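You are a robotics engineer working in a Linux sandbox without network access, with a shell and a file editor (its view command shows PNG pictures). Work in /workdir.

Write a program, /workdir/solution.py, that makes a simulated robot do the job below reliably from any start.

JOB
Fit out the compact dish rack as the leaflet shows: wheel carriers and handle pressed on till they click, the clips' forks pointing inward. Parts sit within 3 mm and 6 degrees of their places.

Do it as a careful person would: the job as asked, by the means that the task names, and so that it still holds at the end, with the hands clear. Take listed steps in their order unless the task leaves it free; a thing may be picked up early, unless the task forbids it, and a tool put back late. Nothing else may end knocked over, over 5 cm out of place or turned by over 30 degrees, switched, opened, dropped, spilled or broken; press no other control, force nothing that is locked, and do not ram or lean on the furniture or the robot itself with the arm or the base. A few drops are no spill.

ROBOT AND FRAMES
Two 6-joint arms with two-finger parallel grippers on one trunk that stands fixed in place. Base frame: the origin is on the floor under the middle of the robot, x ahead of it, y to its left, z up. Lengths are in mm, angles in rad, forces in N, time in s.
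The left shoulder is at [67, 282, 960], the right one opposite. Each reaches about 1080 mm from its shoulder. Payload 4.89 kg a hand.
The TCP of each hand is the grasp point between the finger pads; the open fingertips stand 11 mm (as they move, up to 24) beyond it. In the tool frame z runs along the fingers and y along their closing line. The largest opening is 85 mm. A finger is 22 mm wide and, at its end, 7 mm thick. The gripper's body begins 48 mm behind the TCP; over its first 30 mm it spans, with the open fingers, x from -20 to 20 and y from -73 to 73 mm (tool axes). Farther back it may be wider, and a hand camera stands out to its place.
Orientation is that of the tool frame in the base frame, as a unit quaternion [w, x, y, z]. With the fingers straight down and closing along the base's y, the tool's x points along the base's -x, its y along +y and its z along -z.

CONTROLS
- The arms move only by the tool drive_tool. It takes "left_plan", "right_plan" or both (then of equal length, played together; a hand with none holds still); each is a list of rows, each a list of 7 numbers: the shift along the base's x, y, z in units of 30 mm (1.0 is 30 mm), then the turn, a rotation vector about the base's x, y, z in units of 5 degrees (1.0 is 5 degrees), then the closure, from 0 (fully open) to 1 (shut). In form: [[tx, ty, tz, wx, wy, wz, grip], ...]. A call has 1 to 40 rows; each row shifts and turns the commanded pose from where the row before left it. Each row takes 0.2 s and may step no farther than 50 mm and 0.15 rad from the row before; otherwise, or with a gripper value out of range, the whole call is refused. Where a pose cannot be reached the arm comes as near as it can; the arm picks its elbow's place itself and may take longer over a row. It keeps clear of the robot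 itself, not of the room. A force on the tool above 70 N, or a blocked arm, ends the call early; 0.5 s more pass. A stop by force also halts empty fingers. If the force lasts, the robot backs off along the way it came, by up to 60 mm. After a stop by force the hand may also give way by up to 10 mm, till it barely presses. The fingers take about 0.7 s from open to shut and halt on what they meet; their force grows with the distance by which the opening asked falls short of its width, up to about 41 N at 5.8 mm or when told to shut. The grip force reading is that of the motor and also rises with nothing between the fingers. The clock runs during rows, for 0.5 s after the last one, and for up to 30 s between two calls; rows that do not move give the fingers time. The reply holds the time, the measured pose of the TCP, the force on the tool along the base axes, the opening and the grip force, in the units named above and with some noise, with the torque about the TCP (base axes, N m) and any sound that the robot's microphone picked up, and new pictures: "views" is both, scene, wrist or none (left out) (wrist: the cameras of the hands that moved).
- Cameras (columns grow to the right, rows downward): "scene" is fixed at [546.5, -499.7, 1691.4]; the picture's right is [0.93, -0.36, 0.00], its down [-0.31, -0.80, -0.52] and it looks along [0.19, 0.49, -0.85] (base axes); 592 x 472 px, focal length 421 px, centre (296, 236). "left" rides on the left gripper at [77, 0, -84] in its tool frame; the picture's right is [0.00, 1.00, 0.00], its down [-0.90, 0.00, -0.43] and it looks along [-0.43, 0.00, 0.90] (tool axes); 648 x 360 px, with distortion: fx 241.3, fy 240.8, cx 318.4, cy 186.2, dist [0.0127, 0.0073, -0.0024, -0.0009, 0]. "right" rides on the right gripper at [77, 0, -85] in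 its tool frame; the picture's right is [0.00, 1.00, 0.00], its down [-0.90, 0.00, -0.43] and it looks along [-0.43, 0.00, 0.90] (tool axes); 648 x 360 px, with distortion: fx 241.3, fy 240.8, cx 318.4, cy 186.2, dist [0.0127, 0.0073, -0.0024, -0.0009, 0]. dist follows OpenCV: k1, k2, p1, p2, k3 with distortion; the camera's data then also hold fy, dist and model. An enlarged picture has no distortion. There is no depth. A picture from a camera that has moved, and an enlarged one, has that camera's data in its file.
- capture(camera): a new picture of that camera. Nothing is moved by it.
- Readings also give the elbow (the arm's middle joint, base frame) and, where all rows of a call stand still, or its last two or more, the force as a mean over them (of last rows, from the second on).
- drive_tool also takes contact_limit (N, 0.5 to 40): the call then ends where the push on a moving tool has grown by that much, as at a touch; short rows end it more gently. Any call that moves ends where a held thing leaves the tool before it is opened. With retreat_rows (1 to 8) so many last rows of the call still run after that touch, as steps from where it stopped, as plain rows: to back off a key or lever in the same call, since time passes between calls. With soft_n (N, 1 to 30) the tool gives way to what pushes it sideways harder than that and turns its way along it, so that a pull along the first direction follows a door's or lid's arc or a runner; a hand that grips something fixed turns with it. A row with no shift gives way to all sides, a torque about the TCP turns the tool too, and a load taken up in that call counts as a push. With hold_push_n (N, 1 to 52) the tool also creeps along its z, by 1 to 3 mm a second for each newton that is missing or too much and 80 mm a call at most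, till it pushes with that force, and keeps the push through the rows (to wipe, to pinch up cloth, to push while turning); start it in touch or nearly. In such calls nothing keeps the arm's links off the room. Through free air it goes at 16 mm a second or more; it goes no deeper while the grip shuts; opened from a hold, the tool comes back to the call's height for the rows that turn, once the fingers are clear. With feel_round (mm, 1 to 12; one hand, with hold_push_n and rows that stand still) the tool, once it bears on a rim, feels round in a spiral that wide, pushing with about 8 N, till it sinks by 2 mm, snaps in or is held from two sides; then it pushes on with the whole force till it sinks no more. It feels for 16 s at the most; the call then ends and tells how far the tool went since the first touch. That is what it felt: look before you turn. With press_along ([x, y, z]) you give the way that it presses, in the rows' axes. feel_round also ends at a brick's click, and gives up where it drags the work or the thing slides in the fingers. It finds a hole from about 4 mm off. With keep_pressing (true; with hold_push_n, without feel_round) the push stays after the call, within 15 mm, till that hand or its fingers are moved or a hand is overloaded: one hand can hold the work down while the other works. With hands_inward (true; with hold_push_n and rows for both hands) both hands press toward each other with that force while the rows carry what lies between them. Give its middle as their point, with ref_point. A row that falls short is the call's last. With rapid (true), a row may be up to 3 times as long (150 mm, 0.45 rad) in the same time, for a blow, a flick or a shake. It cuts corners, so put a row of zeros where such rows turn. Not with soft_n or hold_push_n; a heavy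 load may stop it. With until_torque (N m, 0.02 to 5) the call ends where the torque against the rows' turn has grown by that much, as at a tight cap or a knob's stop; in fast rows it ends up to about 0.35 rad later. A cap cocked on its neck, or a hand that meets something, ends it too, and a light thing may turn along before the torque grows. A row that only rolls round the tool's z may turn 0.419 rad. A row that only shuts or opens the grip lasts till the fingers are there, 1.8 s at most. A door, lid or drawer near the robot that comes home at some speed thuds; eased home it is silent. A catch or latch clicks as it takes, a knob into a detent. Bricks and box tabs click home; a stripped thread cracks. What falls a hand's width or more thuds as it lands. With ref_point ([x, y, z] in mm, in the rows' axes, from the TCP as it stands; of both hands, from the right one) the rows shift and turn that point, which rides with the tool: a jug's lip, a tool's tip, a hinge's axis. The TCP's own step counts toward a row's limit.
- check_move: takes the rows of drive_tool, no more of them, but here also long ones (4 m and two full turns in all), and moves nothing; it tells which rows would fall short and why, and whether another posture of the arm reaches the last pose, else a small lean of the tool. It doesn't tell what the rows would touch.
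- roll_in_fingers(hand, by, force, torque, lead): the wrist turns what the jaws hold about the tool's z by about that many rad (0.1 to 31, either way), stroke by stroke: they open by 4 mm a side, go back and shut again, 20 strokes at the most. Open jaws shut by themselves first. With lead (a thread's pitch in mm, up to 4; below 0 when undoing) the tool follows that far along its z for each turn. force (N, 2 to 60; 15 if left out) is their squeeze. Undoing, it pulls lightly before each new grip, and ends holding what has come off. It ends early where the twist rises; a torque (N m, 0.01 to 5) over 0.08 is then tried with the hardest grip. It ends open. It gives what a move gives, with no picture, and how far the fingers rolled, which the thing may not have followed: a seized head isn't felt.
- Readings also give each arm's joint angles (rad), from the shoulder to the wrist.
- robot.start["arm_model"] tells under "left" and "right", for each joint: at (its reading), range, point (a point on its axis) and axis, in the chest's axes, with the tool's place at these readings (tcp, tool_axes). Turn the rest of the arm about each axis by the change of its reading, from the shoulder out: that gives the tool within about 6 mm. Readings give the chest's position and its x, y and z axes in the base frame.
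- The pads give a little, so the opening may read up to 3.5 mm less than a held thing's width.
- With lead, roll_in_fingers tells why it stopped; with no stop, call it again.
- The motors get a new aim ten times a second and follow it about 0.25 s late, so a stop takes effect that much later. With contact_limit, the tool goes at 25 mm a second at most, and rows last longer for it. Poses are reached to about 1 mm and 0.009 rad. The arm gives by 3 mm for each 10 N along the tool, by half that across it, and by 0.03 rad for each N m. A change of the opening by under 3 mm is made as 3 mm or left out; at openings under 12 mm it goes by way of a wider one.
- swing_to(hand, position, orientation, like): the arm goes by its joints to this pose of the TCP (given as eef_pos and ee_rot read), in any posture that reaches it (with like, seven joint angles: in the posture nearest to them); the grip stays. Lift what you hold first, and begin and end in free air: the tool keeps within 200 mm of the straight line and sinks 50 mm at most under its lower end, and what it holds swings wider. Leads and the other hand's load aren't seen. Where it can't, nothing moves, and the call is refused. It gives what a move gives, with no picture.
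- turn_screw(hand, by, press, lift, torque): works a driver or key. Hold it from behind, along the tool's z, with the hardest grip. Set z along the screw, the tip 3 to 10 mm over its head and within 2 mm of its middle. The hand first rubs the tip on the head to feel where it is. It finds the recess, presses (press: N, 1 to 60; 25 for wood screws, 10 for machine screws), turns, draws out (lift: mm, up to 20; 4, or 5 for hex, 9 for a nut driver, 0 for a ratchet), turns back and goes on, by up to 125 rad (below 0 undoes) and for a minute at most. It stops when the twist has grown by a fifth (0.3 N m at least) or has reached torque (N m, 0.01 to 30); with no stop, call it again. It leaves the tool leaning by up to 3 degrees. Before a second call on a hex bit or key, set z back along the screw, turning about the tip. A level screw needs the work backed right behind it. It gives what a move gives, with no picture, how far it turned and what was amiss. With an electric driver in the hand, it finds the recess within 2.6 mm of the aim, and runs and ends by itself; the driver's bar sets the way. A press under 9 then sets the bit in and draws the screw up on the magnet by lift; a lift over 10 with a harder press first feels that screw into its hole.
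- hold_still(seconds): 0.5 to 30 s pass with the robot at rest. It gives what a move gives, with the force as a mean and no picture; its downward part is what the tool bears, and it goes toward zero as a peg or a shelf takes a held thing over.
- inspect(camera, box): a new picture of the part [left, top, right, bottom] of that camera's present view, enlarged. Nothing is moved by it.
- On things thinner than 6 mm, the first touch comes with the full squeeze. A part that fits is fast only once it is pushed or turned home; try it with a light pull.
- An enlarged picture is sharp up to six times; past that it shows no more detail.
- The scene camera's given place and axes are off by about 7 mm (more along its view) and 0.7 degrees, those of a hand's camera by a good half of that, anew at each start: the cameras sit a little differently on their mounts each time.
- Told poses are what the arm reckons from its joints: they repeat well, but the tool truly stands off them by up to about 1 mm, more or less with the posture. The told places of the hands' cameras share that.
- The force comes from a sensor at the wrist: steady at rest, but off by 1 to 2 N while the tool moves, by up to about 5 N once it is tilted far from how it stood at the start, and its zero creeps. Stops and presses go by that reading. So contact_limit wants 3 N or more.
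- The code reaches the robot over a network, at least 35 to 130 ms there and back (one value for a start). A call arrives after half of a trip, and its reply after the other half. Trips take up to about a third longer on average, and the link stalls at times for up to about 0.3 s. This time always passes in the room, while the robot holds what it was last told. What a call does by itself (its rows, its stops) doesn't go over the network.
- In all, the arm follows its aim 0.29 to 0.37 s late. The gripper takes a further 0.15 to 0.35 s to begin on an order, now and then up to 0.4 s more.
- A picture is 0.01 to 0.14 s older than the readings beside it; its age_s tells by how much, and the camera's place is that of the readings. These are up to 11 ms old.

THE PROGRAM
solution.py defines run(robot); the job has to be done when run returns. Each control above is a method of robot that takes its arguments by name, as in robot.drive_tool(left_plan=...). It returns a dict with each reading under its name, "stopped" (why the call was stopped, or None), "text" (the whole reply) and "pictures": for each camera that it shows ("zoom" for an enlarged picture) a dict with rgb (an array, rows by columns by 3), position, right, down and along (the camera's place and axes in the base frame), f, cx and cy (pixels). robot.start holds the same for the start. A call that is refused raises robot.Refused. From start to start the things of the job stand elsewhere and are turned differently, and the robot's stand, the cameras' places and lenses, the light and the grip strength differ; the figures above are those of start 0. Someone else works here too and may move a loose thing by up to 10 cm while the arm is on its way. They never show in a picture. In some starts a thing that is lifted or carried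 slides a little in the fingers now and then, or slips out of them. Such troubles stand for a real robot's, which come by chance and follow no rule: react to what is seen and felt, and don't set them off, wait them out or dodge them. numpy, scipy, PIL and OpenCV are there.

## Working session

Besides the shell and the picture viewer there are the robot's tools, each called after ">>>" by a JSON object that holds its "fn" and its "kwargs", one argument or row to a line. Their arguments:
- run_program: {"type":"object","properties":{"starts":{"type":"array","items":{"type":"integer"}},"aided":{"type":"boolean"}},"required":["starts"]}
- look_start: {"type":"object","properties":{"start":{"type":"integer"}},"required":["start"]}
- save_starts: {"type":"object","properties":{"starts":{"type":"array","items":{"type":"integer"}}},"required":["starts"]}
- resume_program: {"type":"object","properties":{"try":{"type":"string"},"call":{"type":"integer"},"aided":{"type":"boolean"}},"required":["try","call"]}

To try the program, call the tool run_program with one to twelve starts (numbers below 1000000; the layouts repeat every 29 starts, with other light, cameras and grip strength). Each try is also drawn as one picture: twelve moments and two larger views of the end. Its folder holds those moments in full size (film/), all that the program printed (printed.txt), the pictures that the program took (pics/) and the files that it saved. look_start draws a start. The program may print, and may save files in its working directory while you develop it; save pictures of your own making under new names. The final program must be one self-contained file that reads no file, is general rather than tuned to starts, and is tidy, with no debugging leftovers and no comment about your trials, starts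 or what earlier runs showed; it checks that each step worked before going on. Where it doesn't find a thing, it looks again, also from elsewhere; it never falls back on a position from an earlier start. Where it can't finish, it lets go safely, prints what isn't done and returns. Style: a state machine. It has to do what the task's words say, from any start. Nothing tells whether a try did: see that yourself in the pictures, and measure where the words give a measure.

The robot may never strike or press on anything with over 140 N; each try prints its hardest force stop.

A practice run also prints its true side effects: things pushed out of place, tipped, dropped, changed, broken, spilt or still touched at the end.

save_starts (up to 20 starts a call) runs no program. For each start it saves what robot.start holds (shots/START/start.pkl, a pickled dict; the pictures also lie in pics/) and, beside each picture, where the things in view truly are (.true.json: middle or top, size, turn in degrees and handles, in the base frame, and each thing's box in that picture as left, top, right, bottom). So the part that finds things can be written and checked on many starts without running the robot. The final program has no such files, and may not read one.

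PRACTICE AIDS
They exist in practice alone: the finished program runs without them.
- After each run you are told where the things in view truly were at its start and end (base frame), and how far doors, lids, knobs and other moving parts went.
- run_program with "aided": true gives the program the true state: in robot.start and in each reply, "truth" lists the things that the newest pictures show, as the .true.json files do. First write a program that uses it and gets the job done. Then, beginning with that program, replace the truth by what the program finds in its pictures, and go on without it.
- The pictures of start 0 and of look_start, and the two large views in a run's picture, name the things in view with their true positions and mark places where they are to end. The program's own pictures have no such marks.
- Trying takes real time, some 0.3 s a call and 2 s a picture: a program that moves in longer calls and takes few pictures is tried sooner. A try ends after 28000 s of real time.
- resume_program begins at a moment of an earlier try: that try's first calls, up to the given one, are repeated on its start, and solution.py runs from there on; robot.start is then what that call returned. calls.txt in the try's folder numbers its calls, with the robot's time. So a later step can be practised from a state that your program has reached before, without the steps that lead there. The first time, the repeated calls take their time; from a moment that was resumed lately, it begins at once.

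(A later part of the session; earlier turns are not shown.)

```bash
cd /workdir && cat src/a_geometry.py src/c_shapes.py src/f_arm.py
```

```text
"""Fits out the compact dish rack in the leaflet's order.

Each hand camera is calibrated on the rack and on its own fingers. Parts are found by
their colours, then measured by fitting models of their outlines to the pictures. A part
that one grasp can't take to its place is set down on the table and taken anew.
Lengths are in mm, forces in N; poses are 4 x 4 matrices.
"""
import functools
import itertools
from collections import namedtuple

import cv2
import numpy as np
from scipy import ndimage
from scipy.spatial import ConvexHull
from scipy.spatial.transform import Rotation

# ---------------------------------------------------------------- geometry

X, Y, Z = np.eye(3)


def turn(axis, degrees):
    return Rotation.from_rotvec(np.radians(degrees) * np.asarray(axis, float)).as_matrix()


def frame(rotation=None, position=(0, 0, 0)):
    T = np.eye(4)
    if rotation is not None:
        T[:3, :3] = rotation
    T[:3, 3] = position
    return T


def inverse(T):
    return frame(T[:3, :3].T, -T[:3, :3].T @ T[:3, 3])


def apply(T, points):
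    return np.asarray(points, float) @ T[:3, :3].T + T[:3, 3]


def apply_each(poses, points):
    return points @ np.swapaxes(poses[:, :3, :3], 1, 2) + poses[:, None, :3, 3]


def shifted(T, shift):
    moved = np.array(T, float)
    moved[..., :3, 3] += shift
    return moved


def twist(six, centre=np.zeros(3)):
    """A shift (mm) and a turn (rad) about centre, as one transform."""
    R = Rotation.from_rotvec(six[3:]).as_matrix()
    return frame(R, six[:3] + centre - R @ centre)


def rotation_between(A, B):
    return Rotation.from_matrix(B[:3, :3] @ A[:3, :3].T).as_rotvec()


def gap(A, B):
    """How far two poses lie apart, in mm and in degrees."""
    return np.linalg.norm(A[:3, 3] - B[:3, 3]), np.degrees(np.linalg.norm(rotation_between(A, B)))


def unit(v):
    return v / np.maximum(np.linalg.norm(v, axis=-1, keepdims=True), 1e-9)


def ramp(value, zero, one):
    return np.clip((value - zero) / (one - zero), 0.0, 1.0)


def spread_out(points, count):
    """So many of the points, as far from each other as may be."""
    chosen, distance = [0], np.full(len(points), np.inf)
    for _ in range(min(count, len(points)) - 1):
        distance = np.minimum(distance, np.linalg.norm(points - points[chosen[-1]], axis=1))
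        chosen.append(distance.argmax())
    return points[chosen]


class Solid:
    """A convex piece: the hull of its corners, grown by a radius. Only traced ones give edges."""

    def __init__(self, corners, tint, radius=0.0, traced=True):
        self.corners, self.tint = np.asarray(corners, float), tint
        self.radius, self.traced = radius, traced
        points = self.corners
        if len(points) == 2:
            along = unit(points[1] - points[0])
            side = unit(np.cross(along, (0.3, 0.5, 0.81)))
            ring = [turn(along, a) @ side * 0.01 for a in range(0, 360, 45)]
            points = (points[:, None] + ring).reshape(-1, 3)
        planes = ConvexHull(points).equations
        planes = planes[np.unique(planes.round(4) + 0.0, axis=0, return_index=True)[1]]
        self.planes = planes - (0, 0, 0, radius)


Body = namedtuple("Body", "solids pose")


def about(half, middle=0.0):
    return middle - half, middle + half


def box(x, y, z, tint, radius=0.0, traced=True):
    spans = [(min(s) + radius, max(s) - radius) for s in (x, y, z)]
    return Solid(list(itertools.product(*spans)), tint, radius, traced)


def rod(start, end, radius, tint):
    return Solid([start, end], tint, radius)


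def corners_of(solids):
    return np.concatenate([s.corners + sign * s.radius * axis
                           for s in solids for sign in (-1, 1) for axis in (X, Y, Z)])


def middle_of(body):
    corners = apply(body.pose, corners_of(body.solids))
    return (corners.min(axis=0) + corners.max(axis=0)) / 2


def depth_inside(solids, points):
    """How deep points lie in the solids; negative outside."""
    return np.max([-(points @ s.planes[:, :3].T + s.planes[:, 3]).max(axis=-1) for s in solids], axis=0)


def first_hit(body, origins, ways):
    """Distance along each ray to the first solid of body, and that solid's index."""
    local = inverse(body.pose)
    origins, ways = np.atleast_2d(apply(local, origins)), np.atleast_2d(ways) @ local[:3, :3].T
    count = len(origins + ways)
    nearest, which = np.full(count, np.inf), np.full(count, -1)
    for index, solid in enumerate(body.solids if count else ()):
        slope = solid.planes[:, :3] @ ways.T
        slope[np.abs(slope) < 1e-9] = 1e-9
        reach = -(solid.planes[:, :3] @ origins.T + solid.planes[:, 3:]) / slope
        enter = np.where(slope < 0, reach, 0).max(axis=0)
        hit = (enter < np.where(slope > 0, reach, np.inf).min(axis=0)) & (enter < nearest)
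        nearest[hit], which[hit] = enter[hit], index
    return nearest, which


# ---------------------------------------------------------------- shapes
# Every shape stands on its origin with z up, as it does in the finished rack.

BOTH = (-1, 1)
PEG_ROWS = (-38.8, 1.2, 41.2, 81.2, 121.2)
POSTS = (21.1, 101.1)
GROOVES = (-47.2, 0.0, 47.2)


def rack_shape():
    solids = [box(about(130.5), about(163.8), (0, 19.7), "wood")]
    for s in BOTH:
        for z in (22, 64.9, 97.7):
            solids += [rod((118 * s, -141, z), (118 * s, 141, z), 2, "wire"),
                       rod((-105, 154.2 * s, z), (105, 154.2 * s, z), 2, "wire")]
        solids += [rod((118 * s, y, 32), (118 * s, y, 97), 2, "wire") for y in range(-140, 141, 40)]
        solids += [rod((x, 154.2 * s, 32), (x, 154.2 * s, 97), 2, "wire") for x in (-85, -30, 30, 85)]
        solids += [rod((30 * s, -144, 22), (30 * s, 144, 22), 2, "wire"),
                   box((76.4 * s, 102.5 * s), (-145, 139), (24, 27.8), "dark"),
                   box((96 * s, 101 * s), (-139, -80), (27.8, 40), "dark", traced=False),
                   box((76.4 * s, 96 * s), (-144.3, -139.3), (27.8, 40), "dark", traced=False),
                   box((76.4 * s, 96 * s), (-79.5, -74.5), (27.8, 40), "dark", traced=False),
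                   box((120.5 * s, 130.5 * s), about(105), (19.7, 26), "wood", traced=False),
                   box(about(12), (156.5 * s, 163.8 * s), (19.7, 26), "wood", traced=False)]
        for t in BOTH:
            solids += [box(about(12, 64 * s), (152.4 * t, 188 * t), (31.6, 31.7), "steel"),
                       box(about(11.2, 64 * s), (153 * t, 187.2 * t), (22, 31), "table", traced=False),
                       box(about(7, 64 * s), about(2, 180 * t), (31.7, 47.7), "steel", traced=False)]
    solids += [rod((-108, y, 22.5), (108, y, 22.5), 2, "wire") for y in range(-140, 141, 40)]
    for y in POSTS:
        solids += [box(about(9.8, 118), about(9.8, y), (93.7, 103.7), "dark", 0.8),
                   box(about(3.5, 118), about(3.5, y), (103.7, 119.7), "dark", 0.8)]
    return solids + [box(about(6.7, -118), about(44), (101.6, 101.7), "steel"),
                     box(about(6.2, -118), about(43.5), (94, 101), "table", traced=False),
                     box(about(2, -118), about(24.7), (101.7, 117.7), "steel", traced=False)]


def carrier_shape():
    solids = [box(about(9.8), about(18), (16, 34.5), "grey"), box(about(9.9), about(18), (34, 46), "grey", 1.5)]
    angles = np.radians(np.arange(0, 360, 15))
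    for s in BOTH:
        solids.append(Solid([(x, 34.7 * s + 16 * np.cos(a), 16 + 16 * np.sin(a))
                             for x in about(6.5) for a in angles], "white"))
        solids += [box((7.3 * t, 9.8 * t), (17.5 * s, 39.6 * s), (13.2, 23.8), "grey") for t in BOTH]
    return solids


def tine_shape():
    solids = [box(about(6), about(16), (4, 64), "blue", 1.5), rod((0, -77, 8.2), (0, 77, 8.2), 2.5, "wire")]
    for s in BOTH:
        solids.append(box(about(12), about(8, 85 * s), (0, 14), "blue", 0.5))
        solids += [rod((0, y * s, 10), (0, y * s, 60.5), 1.8, "wire") for y in (34.4, 51.6, 68.8)]
    return solids


def basket_shape():
    solids = [box(about(28), about(94), (0, 3), "dark", traced=False)]
    for s in BOTH:
        solids += [box((26 * s, 29 * s), about(95), (74.9, 75), "grey"),
                   box(about(29), (92 * s, 95 * s), (74.9, 75), "grey"),
                   box((26 * s, 29 * s), about(95), (0, 74.9), "dark"),
                   box(about(29), (92 * s, 95 * s), (0, 74.9), "dark")]
        solids += [box((22 * s, 26 * s), about(5, y), (3, 73), "dark", traced=False) for y in GROOVES]
    return solids


def divider_shape():
    return [box(about(1.5), about(25.5), (0, 72), "pale"), box(about(3), about(16), (72, 92), "white", 1)]


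def clip_shape():
    prong = ((4.2, 26), (9.9, 26), (3.4, 42), (9.9, 46), (7.7, 49.7), (8.3, 49.7))
    return ([box(about(10), about(10), (0, 18), "white", 0.5), box(about(10), (10, 26), (0, 5), "white", 0.5),
             box(about(3.8), about(3.8), (18, 18.05), "hole"), box(about(4.3), about(4.3), (-0.05, 0), "hole")]
            + [Solid([(x * s, y, z) for x, y in prong for z in (0, 5)], "white") for s in BOTH])


def handle_shape():
    return ([box(about(9), about(55), (0, 28), "blue", 0.5), box(about(2.5), about(25), (-0.05, 0), "slot", traced=False)]
            + [box((9 * s, 9.2 * s), about(46.3), (6, 21.1), "steel") for s in BOTH])


def holder_shape():
    return [box(about(60), about(34), (0, 26), "wood")]


def fingertip(width):
    """How far the fingertips stand beyond the TCP at this opening."""
    return np.sqrt(57.15 ** 2 - (width / 2 - 5) ** 2) - 32.3


def finger_shape(width):
    """Both fingers in the tool frame. Each pad has a light strip on the side that faces the camera."""
    tip, solids = fingertip(width), []
    profile = [(s * x, tip - z) for s in BOTH for x, z in ((11, 37), (11, 3.5), (10, 1), (7.5, 0))]
    for s in BOTH:
        def across(near, far):
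            return s * (width / 2 - 0.4 + near), s * (width / 2 - 0.4 + far)

        solids += [Solid([(x, y, z) for x, z in profile for y in across(0, 7)], "black"),
                   box((11, 11.05), across(0, 7), (tip - 37, tip - 2.5), "grey"),
                   box(about(8), across(6, 14), (tip - 40, tip - 5), "black", traced=False),
                   box(about(8), across(-1.5, 18), (tip - 60, tip - 38), "black", traced=False),
                   box(about(15), across(3, 38), (-70, tip - 43), "black", traced=False)]
    return solids


RACK, HOLDER = rack_shape(), holder_shape()

# Only its slot and a seam tell the handle from one that is turned over. Each: middle, half length, half width.
HANDLE_MARKS = ([((0, 0, 0), 20 * Y, 7 * X)] + [((0, 55 * t, 18), 6 * X, 4.5 * Z) for t in BOTH]
                + [((9 * s, 51 * t, 18), 2 * Y, 4.5 * Z) for s in BOTH for t in BOTH])
TURNED_OVER = frame(turn(Y, 180), (0, 0, 28))
HOLDER_SLOTS = [frame(None, (x, 0, 5)) for x in (-40, 0, 40)]


def skin(front, back, pitch):
    """Points on the faces of a piece that tapers between two rectangles, each (x span, y span, z)."""
    (front_low, front_high), (back_low, back_high) = [np.array([x, y, (z, z)], float).T for x, y, z in (front, back)]
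    sizes = np.maximum(np.abs(front_high - front_low), np.abs(back_high - back_low)) + abs(back[2] - front[2]) * Z
    shares = np.stack(np.meshgrid(*[np.linspace(0, 1, int(np.ceil(n / pitch)) + 1) for n in sizes]), axis=-1).reshape(-1, 3)
    shares = shares[(shares[:, :2] % 1 == 0).any(axis=1) | (shares[:, 2] == 0)]
    depth = shares[:, 2:]
    return (front_low + shares * (front_high - front_low)) * (1 - depth) + (back_low + shares * (back_high - back_low)) * depth


@functools.lru_cache(maxsize=None)
def hand_points(width, opening):
    """Points on the hand, in the tool frame, that cover its fingers from this opening down to this width."""
    tip, inner, outer = fingertip(width), width / 2 + 0.8, opening / 2
    pad, backing = (inner, outer + 7), (outer + 7, outer + 13.5)
    finger = np.concatenate([
        skin((about(8), pad, tip), (about(11), pad, tip - 3.2), 4),
        skin((about(11), pad, tip - 7), (about(11), pad, tip - 38), 6),
        skin((about(7.5), backing, tip - 6), (about(8), backing, tip - 38), 8),
        skin((about(15), (inner, outer + 20), tip - 39), (about(16), (inner, outer + 36), tip - 47), 8),
        skin((about(16), (inner, outer + 37), tip - 54), (about(22), (0, 79), -62), 12)])
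    return np.concatenate([
        finger, finger * (1, -1, 1),
        skin((about(22), about(79), -70), (about(24), about(79), -100), 15),
        skin((about(38), about(40), -85), (about(42), about(42), -230), 22),
        skin(((-60, -35), about(30), -84), ((-60, -35), about(30), -128), 15),
        skin(((62, 97), about(18), -83), ((40, 106), about(18), -124), 15)])


# ---------------------------------------------------------------- arms

UPPER_ARM, FOREARM, WRIST_OFFSET, WRIST_AHEAD, WRIST_TO_TCP = 425.0, 392.1, 134.0, 100.0, 242.0
FULL_OPENING = 85.0
CAMERA_AXES = np.array([[0, 1, 0], [-0.9026, 0, -0.4305], [-0.4305, 0, 0.9026]]).T
DOWN = np.diag([-1.0, 1.0, -1.0])
FRAME_SIZE = np.array([648.0, 360.0])


class Mishap(Exception):
    """A step didn't work out."""


class Arm:
    """One arm with its gripper and camera.

    Joints are given as: azimuth, shoulder, elbow, wrist pitch, wrist lean and roll.
    """

    def __init__(self, robot, side):
        self.robot, self.side, self.reply = robot, side, robot.start
        self.inward = -1.0 if side == "left" else 1.0
        self.base = np.add(robot.start["chest position"], robot.start["arm_model"][side]["point"][0])
        self.aim = self.pose
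        self.parked = frame(turn(Z, -25 * self.inward) @ DOWN, (430, -560 * self.inward, 1080))
        self.opening, self.snags, self.heard = FULL_OPENING, [], set()
        picture = robot.start["pictures"][side]
        self.lens = picture["f"], np.array([picture["cx"], picture["cy"]])
        self.told_mount = frame(Rotation.from_matrix(CAMERA_AXES).as_matrix(),
                                apply(inverse(self.pose), picture["position"]))
        self.mount, self.finger_view = self.told_mount, None

    @property
    def pose(self):
        w, x, y, z = self.reply[self.side + "_ee_rot"]
        return frame(Rotation.from_quat([x, y, z, w]).as_matrix(), self.reply[self.side + "_eef_pos"])

    @property
    def width(self):
        return float(self.reply[self.side + "_width"])

    @property
    def force(self):
        return np.array(self.reply[self.side + "_wrist_force"], float)

    def height_over(self, tool):
        return self.pose[2, 3] - tool[2, 3]

    def joints_for(self, poses):
        """Joint angles for tool poses in the arm's usual posture, and whether they are within reach."""
        poses = np.asarray(poses)
        tool_x, tool_z = poses[..., :3, 0], poses[..., :3, 2]
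        wrist = poses[..., :3, 3] - WRIST_TO_TCP * tool_z - self.base
        radius = np.maximum(np.hypot(wrist[..., 0], wrist[..., 1]), WRIST_OFFSET)
        azimuth = np.arctan2(wrist[..., 1], wrist[..., 0]) - self.inward * np.arcsin(WRIST_OFFSET / radius)
        ahead = np.stack([np.cos(azimuth), np.sin(azimuth), 0 * azimuth], axis=-1)
        left = np.cross(Z, ahead)
        link = unit(np.cross(tool_z, left))
        inner = wrist - WRIST_AHEAD * link
        out, up = (inner * ahead).sum(-1), inner[..., 2]
        cosine = (out ** 2 + up ** 2 - UPPER_ARM ** 2 - FOREARM ** 2) / (2 * UPPER_ARM * FOREARM)
        elbow = np.arccos(np.clip(cosine, -1, 1))
        shoulder = np.arctan2(out, up) - np.arctan2(FOREARM * np.sin(elbow), UPPER_ARM + FOREARM * np.cos(elbow))
        pitch = np.arctan2(link[..., 2], (link * ahead).sum(-1))
        lean = np.arcsin(np.clip((tool_z * left).sum(-1), -1, 1))
        roll = np.arctan2((np.cross(link, tool_x) * tool_z).sum(-1), -(link * tool_x).sum(-1))
        within = (elbow > 0.16) & (elbow < 2.6) & (np.abs(roll) < 2.98) & (np.abs(lean) < 1.15) & (np.abs(pitch) < 1.3)
        meets_forearm = (-self.inward * lean > 0.92) & (pitch > -0.05)
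        return np.stack([azimuth, shoulder, elbow, pitch, lean, roll], axis=-1), within & ~meets_forearm

    def drawn_back(self, pose):
        """The pose, brought as much nearer as the arm needs to reach it."""
        back = unit((self.base - pose[:3, 3]) * (1, 1, 0))
        tries = np.array([shifted(pose, distance * back) for distance in range(0, 120, 4)])
        return tries[np.argmax(self.joints_for(tries)[0][:, 2] > 0.16)]

    def links(self, joints):
        """Tool poses for joint angles, with the elbow, the forearm's end and the two wrist centres."""
        azimuth, shoulder, elbow, pitch, lean, roll = np.moveaxis(np.asarray(joints, float)[..., None], -2, 0)
        ahead = np.cos(azimuth) * X + np.sin(azimuth) * Y
        left = np.cross(Z, ahead)
        bend = self.base + UPPER_ARM * (np.sin(shoulder) * ahead + np.cos(shoulder) * Z)
        end = bend + FOREARM * (np.sin(shoulder + elbow) * ahead + np.cos(shoulder + elbow) * Z)
        inner = end + self.inward * WRIST_OFFSET * left
        link = np.cos(pitch) * ahead + np.sin(pitch) * Z
        outer = inner + WRIST_AHEAD * link
        tool_z = np.cos(lean) * np.cross(left, link) + np.sin(lean) * left
        tool_x = -np.cos(roll) * link + np.sin(roll) * np.cross(tool_z, link)
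        poses = np.zeros(tool_z.shape[:-1] + (4, 4))
        poses[..., :3, :] = np.stack([tool_x, np.cross(tool_z, tool_x), tool_z, outer + WRIST_TO_TCP * tool_z], axis=-1)
        poses[..., 3, 3] = 1
        return poses, (bend, end, inner, outer)

    def follow(self, poses, step=40.0, rest=1, **options):
        """Drives through poses in rows of at most step mm. Returns why it stopped early, or None."""
        rows, last = [], self.aim
        for pose in poses:
            shift, rotation = pose[:3, 3] - last[:3, 3], rotation_between(last, pose)
            count = int(max(1, np.ceil(np.linalg.norm(shift) / step), np.ceil(np.linalg.norm(rotation) / 0.14)))
            rows += [[*(shift / 30 / count), *(np.degrees(rotation) / 5 / count)]] * count
            last = pose
        rows += [[0.0] * 6] * rest
        closure = 1 - self.opening / FULL_OPENING
        for first in range(0, len(rows), 40):
            plan = [[float(v) for v in (*row, closure)] for row in rows[first:first + 40]]
            self.reply = self.robot.drive_tool(**{self.side + "_plan": plan}, **options)
            self.heard.update(str(self.reply.get("heard", "")).replace(",", " ").split())
            if self.reply["stopped"]:
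                self.aim = self.pose
                return str(self.reply["stopped"])
        self.aim = last
        return None

    def settle(self, pose):
        """Goes to a pose nearby, and corrects by what the joints read."""
        for _ in range(3):
            shift, angle = gap(self.pose, pose)
            if shift > 0.6 or angle > 0.35:
                self.aim = self.pose
                self.follow([pose], step=15)
        self.aim = pose

    def set_opening(self, opening):
        if opening != self.opening:
            self.opening = float(opening)
            self.follow([], rest=3)

    def snap(self, box):
        reply = self.robot.inspect(camera=self.side, box=[int(round(v)) for v in box])
        return View(reply["pictures"]["zoom"], self.told_mount, self.mount, self.width)

    def look_at(self, points, margin):
        """An enlarged picture that holds the points with so many mm around them."""
        focal, centre = self.lens
        q = apply(inverse(self.pose @ self.mount), points)
        depth = np.maximum(q[:, 2:], 30)
        low = np.clip(focal * (q[:, :2] - margin) / depth + centre, 0, FRAME_SIZE).min(axis=0)
        high = np.clip(focal * (q[:, :2] + margin) / depth + centre, 0, FRAME_SIZE).max(axis=0)
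        size = FRAME_SIZE * np.clip(((high - low) / FRAME_SIZE).max(), 1 / 6, 1)
        low = np.clip((low + high - size) / 2, 0, FRAME_SIZE - size)
        return self.snap([*low, *(low + size)])
```

```bash
cd /workdir && cat devtail.py bench.py t49.py st.py mkinject.py; diff old/src_021/e_find.py src/e_find.py | head -120; ls runs | tail -30; df -h . | tail -1
```

```text
import pickle, time, traceback
from PIL import Image
np.set_printoptions(precision=2, suppress=True, linewidth=200, legacy='1.25')
LOG = None; SHOWN = []; CALLS = [0]; JOB = [None]
def log(*a):
    global LOG
    if LOG is None: LOG = open('log.txt', 'w')
    print('[%d]' % CALLS[0], *a, file=LOG, flush=True)
    if a[0] == '==' and a[1] in ('choose', 'survey') and JOB[0]: dump(JOB[0])
def dump(j):
    sc = j.scene
    if sc.rack is None: return
    d = dict(rack=sc.rack, table=sc.table, holder=sc.holder, top=sc.top, strangers=np.array(sc.strangers, np.float16), parts=[(LEAFLET_ORDER.index(p.kind), p.pose, p.propped, p.seat) for p in sc.parts],
             mounts=[a.mount for a in j.arms], told=[a.told_mount for a in j.arms], opening=[a.opening for a in j.arms])
    import gzip
    pickle.dump(d, gzip.open('state%03d.gz' % CALLS[0], 'wb', 1))
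def log_move(m):
    k = m.part.kind; d = lambda P: 'r%d(%d,%d)' % (k.rest_of(P), P[0, 3], P[1, 3])
    log('MOVE', k.name, m.arm.side, d(m.part.pose), '>', d(m.goal) if m.seat is None else 'S%d' % m.seat, 'w%d' % m.grasp.width,
        'tilt %d/%d' % (round(tilt_of(m.part.pose @ m.grasp.tool)), round(tilt_of(m.goal @ m.grasp.tool))), 'cost %.1f' % m.cost)
def log_stock(sc):
    log('stock', {k.name: sc.missing(k) for k in LEAFLET_ORDER if sc.missing(k)}, ' '.join('%s.r%d%s(%d,%d)%.2f' % (p.kind.name[:4], p.kind.rest_of(p.pose), '^' * p.propped, *p.pose[:2, 3], p.score) for p in sc.loose()))
def log_arm(a, tag, T):
    r = a.reply
    log('   ', tag, 'off', a.pose[:3, 3] - T[:3, 3], '%.1fdeg' % gap(a.pose, T)[1], 'F', a.force, 'M', np.array(r[a.side + '_moment']), 'w', a.width, 'contact' if 'as was asked' in str(r['stopped']) else (r['stopped'] or '')[:140], r.get('heard', ''))
def show(view, body, pose, fit, scenery):
    name = {id(k.solids): k.name for k in LEAFLET_ORDER}.get(id(body.solids), 'rack')
    log('    look#%d' % len(SHOWN), name, 'shift', middle_of(Body(body.solids, pose)) - middle_of(body), 'rot', np.degrees(rotation_between(body.pose, pose)), 'support %.2f n %d' % (fit.support, fit.count))
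    im = (255 * (np.clip(view.rgb - 5, 0, 255) / 255) ** (1 / 1.4)).astype(np.uint8)
    p = outline(view, Body(body.solids, pose), [view.fingers, *scenery])[0]
    for q in view.project(p)[0]: cv2.circle(im, tuple(int(v) for v in np.round(q)), 1, (255, 0, 0), -1)
    Image.fromarray(im).save('look%03d.jpg' % len(SHOWN), quality=85)
    SHOWN.append(1)
    pickle.dump((view.pic, view.tool, view.mount, view.width, name, body.pose, pose, [({id(k.solids): k.name for k in LEAFLET_ORDER}.get(id(b.solids), 'rack' if b.solids is RACK else 'holder'), b.pose) for b in scenery]), open('look%03d.pkl' % (len(SHOWN) - 1), 'wb'))
_init = View.__init__
def _vinit(self, picture, told_mount, mount, width):
    _init(self, picture, told_mount, mount, width); self.pic, self.width = dict(picture), width
View.__init__ = _vinit
_S = Survey.__init__
def _sinit(self, views, table):
    _S(self, views, table)
    pickle.dump([(v.pic, v.tool, v.mount, v.width) for v in views], open('survey%03d.pkl' % CALLS[0], 'wb'))
Survey.__init__ = _sinit
class Rec:
    def __init__(s, robot): s._r = robot; s.start = robot.start; s.Refused = robot.Refused
    def __getattr__(s, n):
        f = getattr(s._r, n)
        def g(**kw):
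            CALLS[0] += 1
            r = f(**kw)
            if r.get('heard') or 'force on the tool' in str(r.get('stopped')) and 'as was asked' not in str(r.get('stopped')): log('    HEARD', r.get('heard'), str(r.get('stopped'))[:150])
            if r.get('time', 0) > LIMIT: raise SystemError('dev time limit')
            if 'truth' in r: TRUTH[CALLS[0]] = r['truth']
            return r
        return g
RESUME = None; LIMIT = 2600; TRUTH = {}
def trouble(j, m):
    log('TROUBLE', m)
    r = j.arms[0].robot.capture(camera='scene')
    Image.fromarray(np.array(r['pictures']['scene']['rgb'])[..., :3]).save('trouble%03d.jpg' % CALLS[0], quality=90)
def run(robot):
    t0 = time.time()
    j = JOB[0] = Job(Rec(robot)) if RESUME is None else RESUME(Rec(robot))
    try: j.run()
    finally: pickle.dump(TRUTH, open('truth.pkl', 'wb')); log('real time', round(time.time() - t0), 'cpu', round(time.process_time()), 'robot time', j.arms[0].reply['time'], j.arms[1].reply['time'])
"""odd-search bench: python3 bench.py [-v] [names]"""
from t47 import *
CASES=[('021_start4',441,(464,486,508),CLIP,(822,71,773)),('021_start12',583,(605,627,649),CLIP,(815,32,773)),
 ('021_start14',268,(291,313,373),DIVIDER,(884,-187,772)),('021_start8',248,(271,293,315),BASKET,(925,-418,784)),
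 ('019_start7',559,(580,602,624),HANDLE,None),('019_start18',356,(378,),TINE_ROW,None)]
def setup(run,s,call,kind):
    j=state(run,s); sc=j.scene; V=survey(run,call)
    for views in (V[:5],V[5:]): sc.align(views)
    c=[p for p in sc.parts if p.kind is kind]
    if run.startswith('017'):
        import re
        seat=int([m for m in re.findall(r'\[(\d+)\] MOVE.*> S(\d)',open(f'runs/{run}/log.txt').read()) if int(m[0])<s][-1][1]); gone=[p for p in c if p.seat==seat][0]
    else: gone=max(c,key=lambda p:p.pose[2,3])
    sc.parts.remove(gone); sc.lost=[gone]
    if call>=373 and run=='021_start14': sc.parts=[p for p in state(run,351).scene.parts if not(p.kind is kind and p.seat is None)]
    return sc,V
if __name__=='__main__':
    import st
    args=[a for a in sys.argv[1:] if a!='-v']
    if '-v' in sys.argv: st.log=lambda *a: a[0]=='  odd' and print(*a)
    ims=[]
    for run,s,calls,kind,truth in CASES:
        if args and not any(a in run+kind.name for a in args): continue
        for call in calls:
            sc,V=setup(run,s,call,kind); t=time.time()
            S=sorted(sc.odd_sightings(V,kind),key=lambda s:-s[0])
            print(run,call,kind.name,truth,'%.0fs'%(time.time()-t),' '.join('%.2f r%d%s(%d,%d,%d)'%(s,kind.rest_of(p.pose),'^'*p.propped,*middle_of(p.body)) for s,p in S[:4]),flush=True)
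            if S: ims+=[cv2.resize(i,(220,220),interpolation=cv2.INTER_AREA) for i in crops(V,S[0][1].body,sc.bodies(),np.ptp(kind.corners,axis=0).max()*0.7,2)]
    tile(ims,6)
from bench import *
TR={}
try: TR=pickle.load(open('bench_truth.pkl','rb'))
except: pass
if not TR:
    def fit_from(run,s,call,kind,P):
        sc,V=setup(run,s,call,kind)
        for _ in range(2): P,fit=fit_far_off(V,Body(kind.solids,P),sc.bodies(),TUMBLED_SPREAD)
        print(run,middle_of(Body(kind.solids,P)),fit.support); TR[run]=P
    at=lambda kind,R,mid: shifted(frame(R),np.array(mid)-middle_of(Body(kind.solids,frame(R))))
    fit_from('021_start4',441,464,CLIP,at(CLIP,turn(Z,-90)@UPSIDE_DOWN,(822,72,772)))
    fit_from('021_start12',583,605,CLIP,at(CLIP,turn(X,-15)@turn(Z,90),(816,31,773)))
    fit_from('021_start14',268,313,DIVIDER,at(DIVIDER,turn(Z,-78)@turn(Y,72),(884,-187,772)))
    fit_from('021_start8',248,337,BASKET,state('021_start8',337).scene.loose(BASKET)[0].pose)
    fit_from('019_start7',559,646,HANDLE,state('019_start7',646).scene.loose(HANDLE)[0].pose)
    fit_from('019_start18',356,378,TINE_ROW,at(TINE_ROW,turn(Z,90),(775,27,800)))
    pickle.dump(TR,open('bench_truth.pkl','wb'))
def err(kind,P,T): return min(kind.offset(P@tw,T) for tw in kind.twins+([TURNED_OVER,TURNED_OVER@HALF_TURN] if kind is HANDLE else []))
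if __name__=='__main__':
  import st; st.EXPL,st.TIMB=map(float,sys.argv[2:4])
  for run,s,calls,kind,truth in CASES:
    for call in calls:
        sc,V=setup(run,s,call,kind); t=time.time(); S=Survey(V,sc.table); known=sc.bodies()
        floor=sc.heights([Body([x for x in b.solids if x.tint=='wood'],b.pose) for b in sc.fixtures()]) if 0 else np.zeros(CELLS,np.float32)
        for b in sc.fixtures():
            w,r=sc.relief(Body(b.solids[:1],b.pose)); floor[w]=np.maximum(floor[w],r); sc.reliefs.clear()
        ground=cv2.dilate(sc.heights(known),disc(4))
        away=np.linalg.norm(PLACES-sc.lost[0].pose[:2,3],axis=-1)
        unfurnished = (depth_within(~opened(sc.strangers[1] > 0, 45)) > 12) & (S.top > 0)
        F=S.tumbled(kind,known,floor,ground,(away<int(sys.argv[1]))&unfurnished,8)
        print(run,call,kind.name,'%.0fs'%(time.time()-t),'err',[int(err(kind,P,TR[run])) for P in F],'merit',S.dbg[0][:4],'true',S.dbg[1](TR[run][None],2)[0],flush=True)
"""load dev states"""
import gzip,pickle,sys,time,glob,numpy as np
src=''.join(open(f).read() for f in sorted(glob.glob('/workdir/src/*.py')))
open('/tmp/allsrc.py','w').write(src)
log=show=log_move=log_arm=log_stock=lambda *a:None
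exec(compile(src,'/tmp/allsrc.py','exec'))
from PIL import Image
np.set_printoptions(precision=2,suppress=True,linewidth=200,legacy='1.25')
class FakeRobot:
    def __init__(s,n): s.start=pickle.load(open(f'/workdir/shots/{n}/start.pkl','rb'))
def state(run,call):
    n=int(run.split('start')[1]); d=pickle.load(gzip.open(f'/workdir/runs/{run}/state{call:03d}.gz'))
    j=Job(FakeRobot(n%29 if n>19 else n)); sc=j.scene
    sc.rack,sc.table,sc.holder,sc.top,sc.strangers=d['rack'],d['table'],d['holder'],d['top'],d['strangers'].astype(np.float32)
    for k,p,pr,seat in d['parts']:
        sc.parts.append(Part(LEAFLET_ORDER[k],p,pr)); sc.parts[-1].seat=seat
    for a,m in zip(j.arms,d['mounts']): a.mount=m
    return j
def setpose(a,T):
    q=Rotation.from_matrix(T[:3,:3]).as_quat(); a.reply={**a.reply,a.side+'_ee_rot':np.roll(q,1),a.side+'_eef_pos':T[:3,3]}; a.aim=T
SOL={k.name:k.solids for k in LEAFLET_ORDER}; SOL['rack']=RACK; SOL['holder']=HOLDER
def look(run,n):
    pic,tool,mount,width,name,pose0,pose,sc=pickle.load(open(f'/workdir/runs/{run}/look{n:03d}.pkl','rb'))
    v=View(pic,np.eye(4),mount,width); v.tool=tool
    return v,SOL[name],pose0,pose,[Body(SOL[n],p) for n,p in sc]
def survey(run,call):
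    V=[]
    for pic,tool,mount,width in pickle.load(open(f'/workdir/runs/{run}/survey{call:03d}.pkl','rb')):
        v=View(pic,np.eye(4),mount,width); v.tool=tool; V.append(v)
    return V
def draw(view,bodies,scenery=(),scale=1,gain=1.5,edges=None):
    im=(255*(np.clip(view.rgb-5,0,255)/255)**(1/gain)).astype(np.uint8)
    im=cv2.resize(im,None,fx=scale,fy=scale,interpolation=cv2.INTER_CUBIC)
    for b in bodies:
        p,n,c=outline(view,b,[view.fingers]+[s for s in scenery if s is not b])
        if not len(p): continue
        px=view.project(p)[0]
        col=np.tile((255,0,0),(len(p),1))
        if edges:
            _,pl,st=edge_strengths(view,p,n,c,8); sc=view.focal/view.project(p)[1]
            ok=((np.abs(pl)<1.3*(.7+.25*sc)[:,None])&(st>.15)).any(1); col[ok]=(0,255,0)
        for q,k in zip((px+.5)*scale-.5,col): cv2.circle(im,tuple(np.round(q).astype(int)),0 if scale<2 else 1,tuple(int(v) for v in k),-1)
    return im
def tile(ims,cols,out='/tmp/s.png'):
    h=max(i.shape[0] for i in ims); w=max(i.shape[1] for i in ims)
    W=np.zeros((h*((len(ims)+cols-1)//cols),w*cols,3),np.uint8)
    for j,i in enumerate(ims):
        if i.ndim==2: i=np.dstack([i]*3)
        W[h*(j//cols):h*(j//cols)+i.shape[0],w*(j%cols):w*(j%cols)+i.shape[1]]=i
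    Image.fromarray(W).save(out)
"""python3 mkinject.py "{start: {(kind, nth carry): share of the way}}" -> inject.py"""
import sys,pickle
plan=eval(sys.argv[1]); P={}
for s,p in plan.items():
    st=pickle.load(open(f'shots/{s}/start.pkl','rb'))
    P[tuple(round(float(v)) for v in st['left_eef_pos'])]=p
open('inject.py','w').write('''

PLANS = %r
_drive = Job.drive; CARRIES = {}
def drive(self, arm, goal):
    key = min(PLANS, key=lambda k: np.abs(np.subtract(k, self.robot.start['left_eef_pos'])).sum())
    if self.held is not None and arm is self.move.arm:
        name = self.move.part.kind.name
        CARRIES[name] = CARRIES.get(name, 0) + 1
        share = PLANS[key].get((name, CARRIES[name]))
        if share is not None:
            width = round(arm.width)
            points = np.concatenate([hand_points(width, width), apply(self.held, self.move.part.kind.points)])
            arm.aim = arm.pose
            poses = route(arm, Obstacles(self.scene, self.move.part), goal, points)
            way = np.r_[0, np.cumsum([gap(a, b)[0] for a, b in zip(poses, poses[1:])])]
            arm.follow(poses[:max(1, np.searchsorted(way, share * way[-1] + 1e-6))])
            arm.set_opening(width + 14); arm.follow([], rest=4); arm.set_opening(0)
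            log('INJECTED DROP', name, (arm.pose @ self.held)[:3, 3])
            if not self.grips():
                self.move.part.pose = arm.pose @ self.held
                raise Mishap("the %%s slipped out" %% name)
    return _drive(self, arm, goal)
Job.drive = drive
LIMIT = 3200
''' % P)
6d5
< LEVELS, LEVEL_STEP = 24, 6.0
36c35
<     """What a set of views shows on level planes above the table, leaving out what some bodies cover.
---
>     """What a set of views shows on level planes above the table.
41c40
<     def __init__(self, views, table, left_out=()):
---
>     def __init__(self, views, table):
43,44c42
<         free = [~view.silhouette(left_out, 2.0) for view in views]
<         self.masks = [{tint: mask * f for tint, mask in view.masks.items()} for view, f in zip(views, free)]
---
>         self.masks = [view.masks for view in views]
101,112c99,100
<     def fillings(self, kind, ground, allowed, count):
<         """The poses, turned any way, in which a part rests on the ground and best fills a patch of its own tints."""
<         random, tints = np.random.default_rng(0), {s.tint for s in kind.solids} - {"hole", "slot"}
<         masks = [np.minimum(m["seen"] - m["timber"], np.max([m[tint] for tint in tints], axis=0)) for m in self.masks]
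<         filled = np.zeros((LEVELS + 2, *CELLS), np.float16)
<         for level in range(LEVELS):
<             height = (level + 0.5) * LEVEL_STEP
<             filled[level + 1] = sum(self.laid_out(masks, height)) / np.maximum(self.shows("seen", height), 1.5)
<         core = np.argwhere((filled > 0.6) & allowed)
<         if not len(core):
<             return []
<         points = np.concatenate([kind.points[:50], kind.shell(8, 50)]).astype(np.float32)
---
>     def tumbled(self, kind, bodies, floor, ground, allowed, count):
>         """The poses, turned any way, in which a part's contour best runs round something that these bodies don't explain.
114,115c102,126
<         def merits(poses):
<             placed = apply_each(poses.astype(np.float32), points)
---
>         Its middle is within the allowed places, and it has to lie above the floor and to touch the ground.
>         """
>         random, middle, size = np.random.default_rng(0), kind.points.mean(axis=0), np.linalg.norm(np.ptp(kind.points, axis=0)) / 2
>         others = [Body([s for s in b.solids if s.tint != "wood"], b.pose) for b in bodies]
>         tints = {s.tint for s in kind.solids} - {"hole", "slot", "steel", "wire"}
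>         own = [np.sqrt(np.max([m[tint] for tint in tints], axis=0) * np.float32(255)) for m in self.masks]
>         votes = [o * (1 - np.float32(EXPL) * v.silhouette(others, 1.0)) - np.float32(TIMB) * m["timber"] for o, v, m in zip(own, self.views, self.masks)]
>         core = [np.insert(PLACES[allowed & (sum(self.laid_out(votes, h)) > 0.5 * np.maximum(self.shows("seen", h), 1.5))], 2, h, axis=1)
>                 for h in range(3, 150, 6)]
>         core = np.concatenate(core) + self.table * Z
>         ways, points, normals = contours(kind)
> 
>         def merits(poses, blur):
>             placed, centres = apply_each(poses, kind.points[:24]), apply_each(poses, [middle])[:, 0]
>             pairs = np.concatenate([points - 0.6 * blur * normals, points + blur * normals], axis=1)
>             total, seen = np.zeros((2, len(poses)))
>             for view, vote in zip(self.views, votes):
>                 rows = np.flatnonzero(view.holds(view.project(centres)[0]))
>                 if len(rows):
>                     sights = np.einsum("nij,ni->nj", poses[rows, :3, :3], centres[rows] - view.eye)
>                     pixels = view.project(apply_each(poses[rows], pairs[np.abs(sights @ ways.T).argmax(axis=1)]))[0]
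>                     values = cv2.remap(cv2.GaussianBlur(vote / 255, (0, 0), blur / 2), pixels.astype(np.float32), None, cv2.INTER_LINEAR)
>                     inside, outside = np.split(values, 2, axis=1)
>                     total[rows] += (inside - outside).mean(axis=1)
>                     seen[rows] += 1
117,130c128,139
<             values = filled[np.clip(height / LEVEL_STEP + 1.3, 0, LEVELS + 1).astype(np.intp), cells[0], cells[1]].astype(np.float32)
<             afloat = ramp((height - ground[cells])[:, :50].min(axis=1), 4, 30)
<             values = np.where(allowed[cells], values, np.arange(100) >= 50)
<             return values[:, :50].mean(axis=1) - 0.7 * values[:, 50:].mean(axis=1) - afloat, placed[:, :8]
< 
<         level, row, column = random.choice(core, 40000).T
<         poses = np.tile(np.eye(4), (len(level), 1, 1))
<         poses[:, :3, :3] = Rotation.from_quat(random.normal(size=(len(level), 4))).as_matrix()
<         anchors = poses[:, :3, :3] @ random.choice(kind.points, len(level))[:, :, None]
<         poses[:, :3, 3] = np.column_stack([PLACES[row, column], self.table + (level - 0.5) * LEVEL_STEP]) - anchors[..., 0]
<         middle, size = kind.points.mean(axis=0), np.linalg.norm(np.ptp(kind.points, axis=0)) / 2
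<         for scatter, kept in ((9, 400), (7, 250), (5, 150), (4, 100), (3, 60), (2, 30), (0, count)):
<             merit, marks = merits(poses)
<             left, best = np.argsort(-merit)[:4000], []
---
>             afloat, sunk = ramp((height - ground[cells]).min(axis=1), 6, 40), ramp((floor[cells] - height).max(axis=1), 3, 30)
>             return (total / np.maximum(seen, 2) - afloat - sunk) * allowed[cells_of(centres)], placed[:, :8]
> 
>         if not len(core):
>             return []
>         poses = np.tile(np.eye(4), (30000, 1, 1))
>         poses[:, :3, :3] = Rotation.from_quat(random.normal(size=(len(poses), 4))).as_matrix()
>         anchors = poses[:, :3, :3] @ random.choice(kind.points, len(poses))[:, :, None]
>         poses[:, :3, 3] = random.choice(core, len(poses)) - anchors[..., 0]
>         for scatter, kept in ((9, 600), (7, 400), (5, 250), (4, 150), (3, 80), (2, 40), (1.2, 20), (0, count)):
>             merit, marks = merits(poses, 2 + scatter / 3)
>             left, best = np.argsort(-merit)[:5000], []
133c142
<                 left = left[np.abs(marks[left] - marks[left[0]]).max(axis=(1, 2)) > 14]
---
>                 left = left[np.abs(marks[left] - marks[left[0]]).max(axis=(1, 2)) > 12]
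135,136c144,146
<                 return [poses[k] for k in best if merit[k] > 0.2]
<             poses = poses[np.resize(best, 16000)]
---
>                 self.dbg = merit[best], merits  #DEV
>                 return [poses[k] for k in best if merit[k] > 0.1]
>             poses = poses[np.resize(best, 14000)]
176a187,204
> 
> 
> @functools.lru_cache(maxsize=None)
> def contours(kind):
>     """Lines of sight, and for each of them points on a part's contour with their outward normals."""
>     ways = spread_out(unit(np.random.default_rng(0).normal(size=(4000, 3))), 400)
>     ways, middle, found = ways[ways[:, 2] > 0], kind.points.mean(axis=0), []
>     steps = np.linspace(-1.1, 1.1, 90) * np.linalg.norm(kind.corners - middle, axis=1).max()
>     for way in ways:
>         axes = np.array([unit(np.cross(way, X)), unit(np.cross(way, np.cross(way, X)))])
>         grid = middle - 300 * way + np.stack(np.meshgrid(steps, steps, indexing="ij"), axis=-1) @ axes
>         distance = first_hit(Body(kind.solids, np.eye(4)), grid.reshape(-1, 3), way)[0].reshape(grid.shape[:2])
>         covered = np.isfinite(distance)
>         rim = covered & ~ndimage.binary_erosion(covered)
>         outward = -unit(np.stack(np.gradient(ndimage.gaussian_filter(1.0 * covered, 1)), axis=-1)[rim]) @ axes
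>         points = grid[rim] + distance[rim][:, None] * way + 0.4 * (steps[1] - steps[0]) * outward
>         found.append(np.resize(spread_out(np.hstack([points, outward]), 28), (28, 6)))
>     return ways, *np.split(np.array(found), 2, axis=2)
016_start2
016_start5
016_start6
016_start8
016_start9
017_start13
017_start16
017_start17
017_start18
017_start19
017_start2
018_start13
019_start13
019_start16
019_start18
019_start19
019_start3
019_start7
020_start29
020_start34
020_start35
020_start39
020_start47
020_start7
021_start1
021_start11
021_start12
021_start14
021_start4
021_start8
/dev/vda        252G  5.4G   76G   7% /
```

```bash
cd /workdir && cat ed.py t47.py | head -40; grep -h "TROUBLE" runs/01[5-9]_*/log.txt runs/020_*/log.txt | sed 's/^\[[0-9]*\] //' | sort | uniq -c | sort -rn; for r in runs/01[4-9]_* runs/020_*; do grep -H -B3 "slipped out" $r/log.txt | grep -E "MOVE|slipped" | cut -c1-170; done
```

```text
def sub(f,a,b):
    f='/workdir/'+f
    s=open(f).read(); assert s.count(a)==1,(f,a,s.count(a)); open(f,'w').write(s.replace(a,b))
from st import *
def crops(V,body,scen,half=70,n=4):
    ims=[]
    for v in V:
        c,d=v.project(middle_of(body))
        if v.holds(c,10):
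            s=300/(2*half*v.focal/d)
            im=draw(v,[body],scen,scale=s,edges=True); x,y=(c*s).astype(int); im=np.pad(im,((150,150),(150,150),(0,0)))
            ims.append((d,im[y:y+300,x:x+300]))
    ims=[i for _,i in sorted(ims,key=lambda t:t[0])][:n]
    return ims+[np.zeros((300,300,3),np.uint8)]*(n-len(ims))
def aligned(run,call):
    S=sorted(int(f[-6:-3]) for f in glob.glob(f'runs/{run}/state*.gz')); prev=max([s for s in S if s<call])
    return state(run,prev),survey(run,call)
if __name__=='__main__':
    ims=[]
    j=state('021_start14',417); V=survey('021_start14',417); sc=j.scene
    p=[p for p in sc.loose(DIVIDER)][0]; print(p.pose, middle_of(p.body), sc.holder)
    ims+=crops(V,p.body,sc.bodies(p))
    T=pickle.load(open('runs/021_start14/truth.pkl','rb')); k=max(T); print([t for t in T[k] if 'divider' in str(t)][:1] if isinstance(T[k],list) else T[k])
    for run,call,mid,rots in (('021_start4',464,(822,72,771),[turn(Z,-90)@UPSIDE_DOWN]),('021_start12',605,(816,31,769),[turn(Z,90)])):
        j=state(run,call); V=survey(run,call); sc=j.scene
        for R in rots:
            P=frame(R); P=shifted(P,np.array(mid)-middle_of(Body(CLIP.solids,P)))
            pose,fit=fit_far_off(V,Body(CLIP.solids,P),sc.bodies(),TUMBLED_SPREAD)
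            print(run,middle_of(Body(CLIP.solids,pose)),np.degrees(rotation_between(P,pose)),fit.support,fit.count,likeness(V,Body(CLIP.solids,pose),sc.bodies()))
            ims+=crops(V,Body(CLIP.solids,pose),sc.bodies(),45)
    tile(ims,4)
      6 TROUBLE the left hand didn't get where it should
      5 TROUBLE the tine row doesn't seem to sit right
      4 TROUBLE the wheel carrier slipped out
      4 TROUBLE the wheel carrier doesn't go home
      4 TROUBLE the tine row slipped out
      2 TROUBLE the wheel carrier isn't where it was seen
      2 TROUBLE the left hand was stopped as it rose
      1 TROUBLE the tine row isn't where it was seen
      1 TROUBLE the right hand was stopped as it rose
      1 TROUBLE the handle slipped out
      1 TROUBLE the handle has slid too far in the fingers
      1 TROUBLE the handle doesn't seem to sit right
      1 TROUBLE the fingers missed the handle
      1 TROUBLE the fingers met something above the tine row
      1 TROUBLE the divider doesn't seem to sit right
      1 TROUBLE the divider doesn't go home
      1 TROUBLE the clip isn't where it was seen
      1 TROUBLE something is in the way of setting down the wheel carrier
runs/016_start2/log.txt:[358] TROUBLE the wheel carrier slipped out
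runs/016_start2/log.txt:[466] TROUBLE the wheel carrier slipped out
runs/016_start2/log.txt:[609] TROUBLE the wheel carrier slipped out
runs/016_start6/log.txt:[192] TROUBLE the tine row slipped out
runs/016_start9/log.txt:[310] TROUBLE the tine row slipped out
runs/017_start2/log.txt:[205] TROUBLE the wheel carrier slipped out
runs/019_start18/log.txt:[319] TROUBLE the tine row slipped out
runs/019_start18/log.txt:[353] TROUBLE the tine row slipped out
runs/019_start19/log.txt:[601] TROUBLE the handle slipped outgrep: runs/015_start2/log.txt: No such file or directory
grep: runs/018_start13/log.txt: No such file or directory
```

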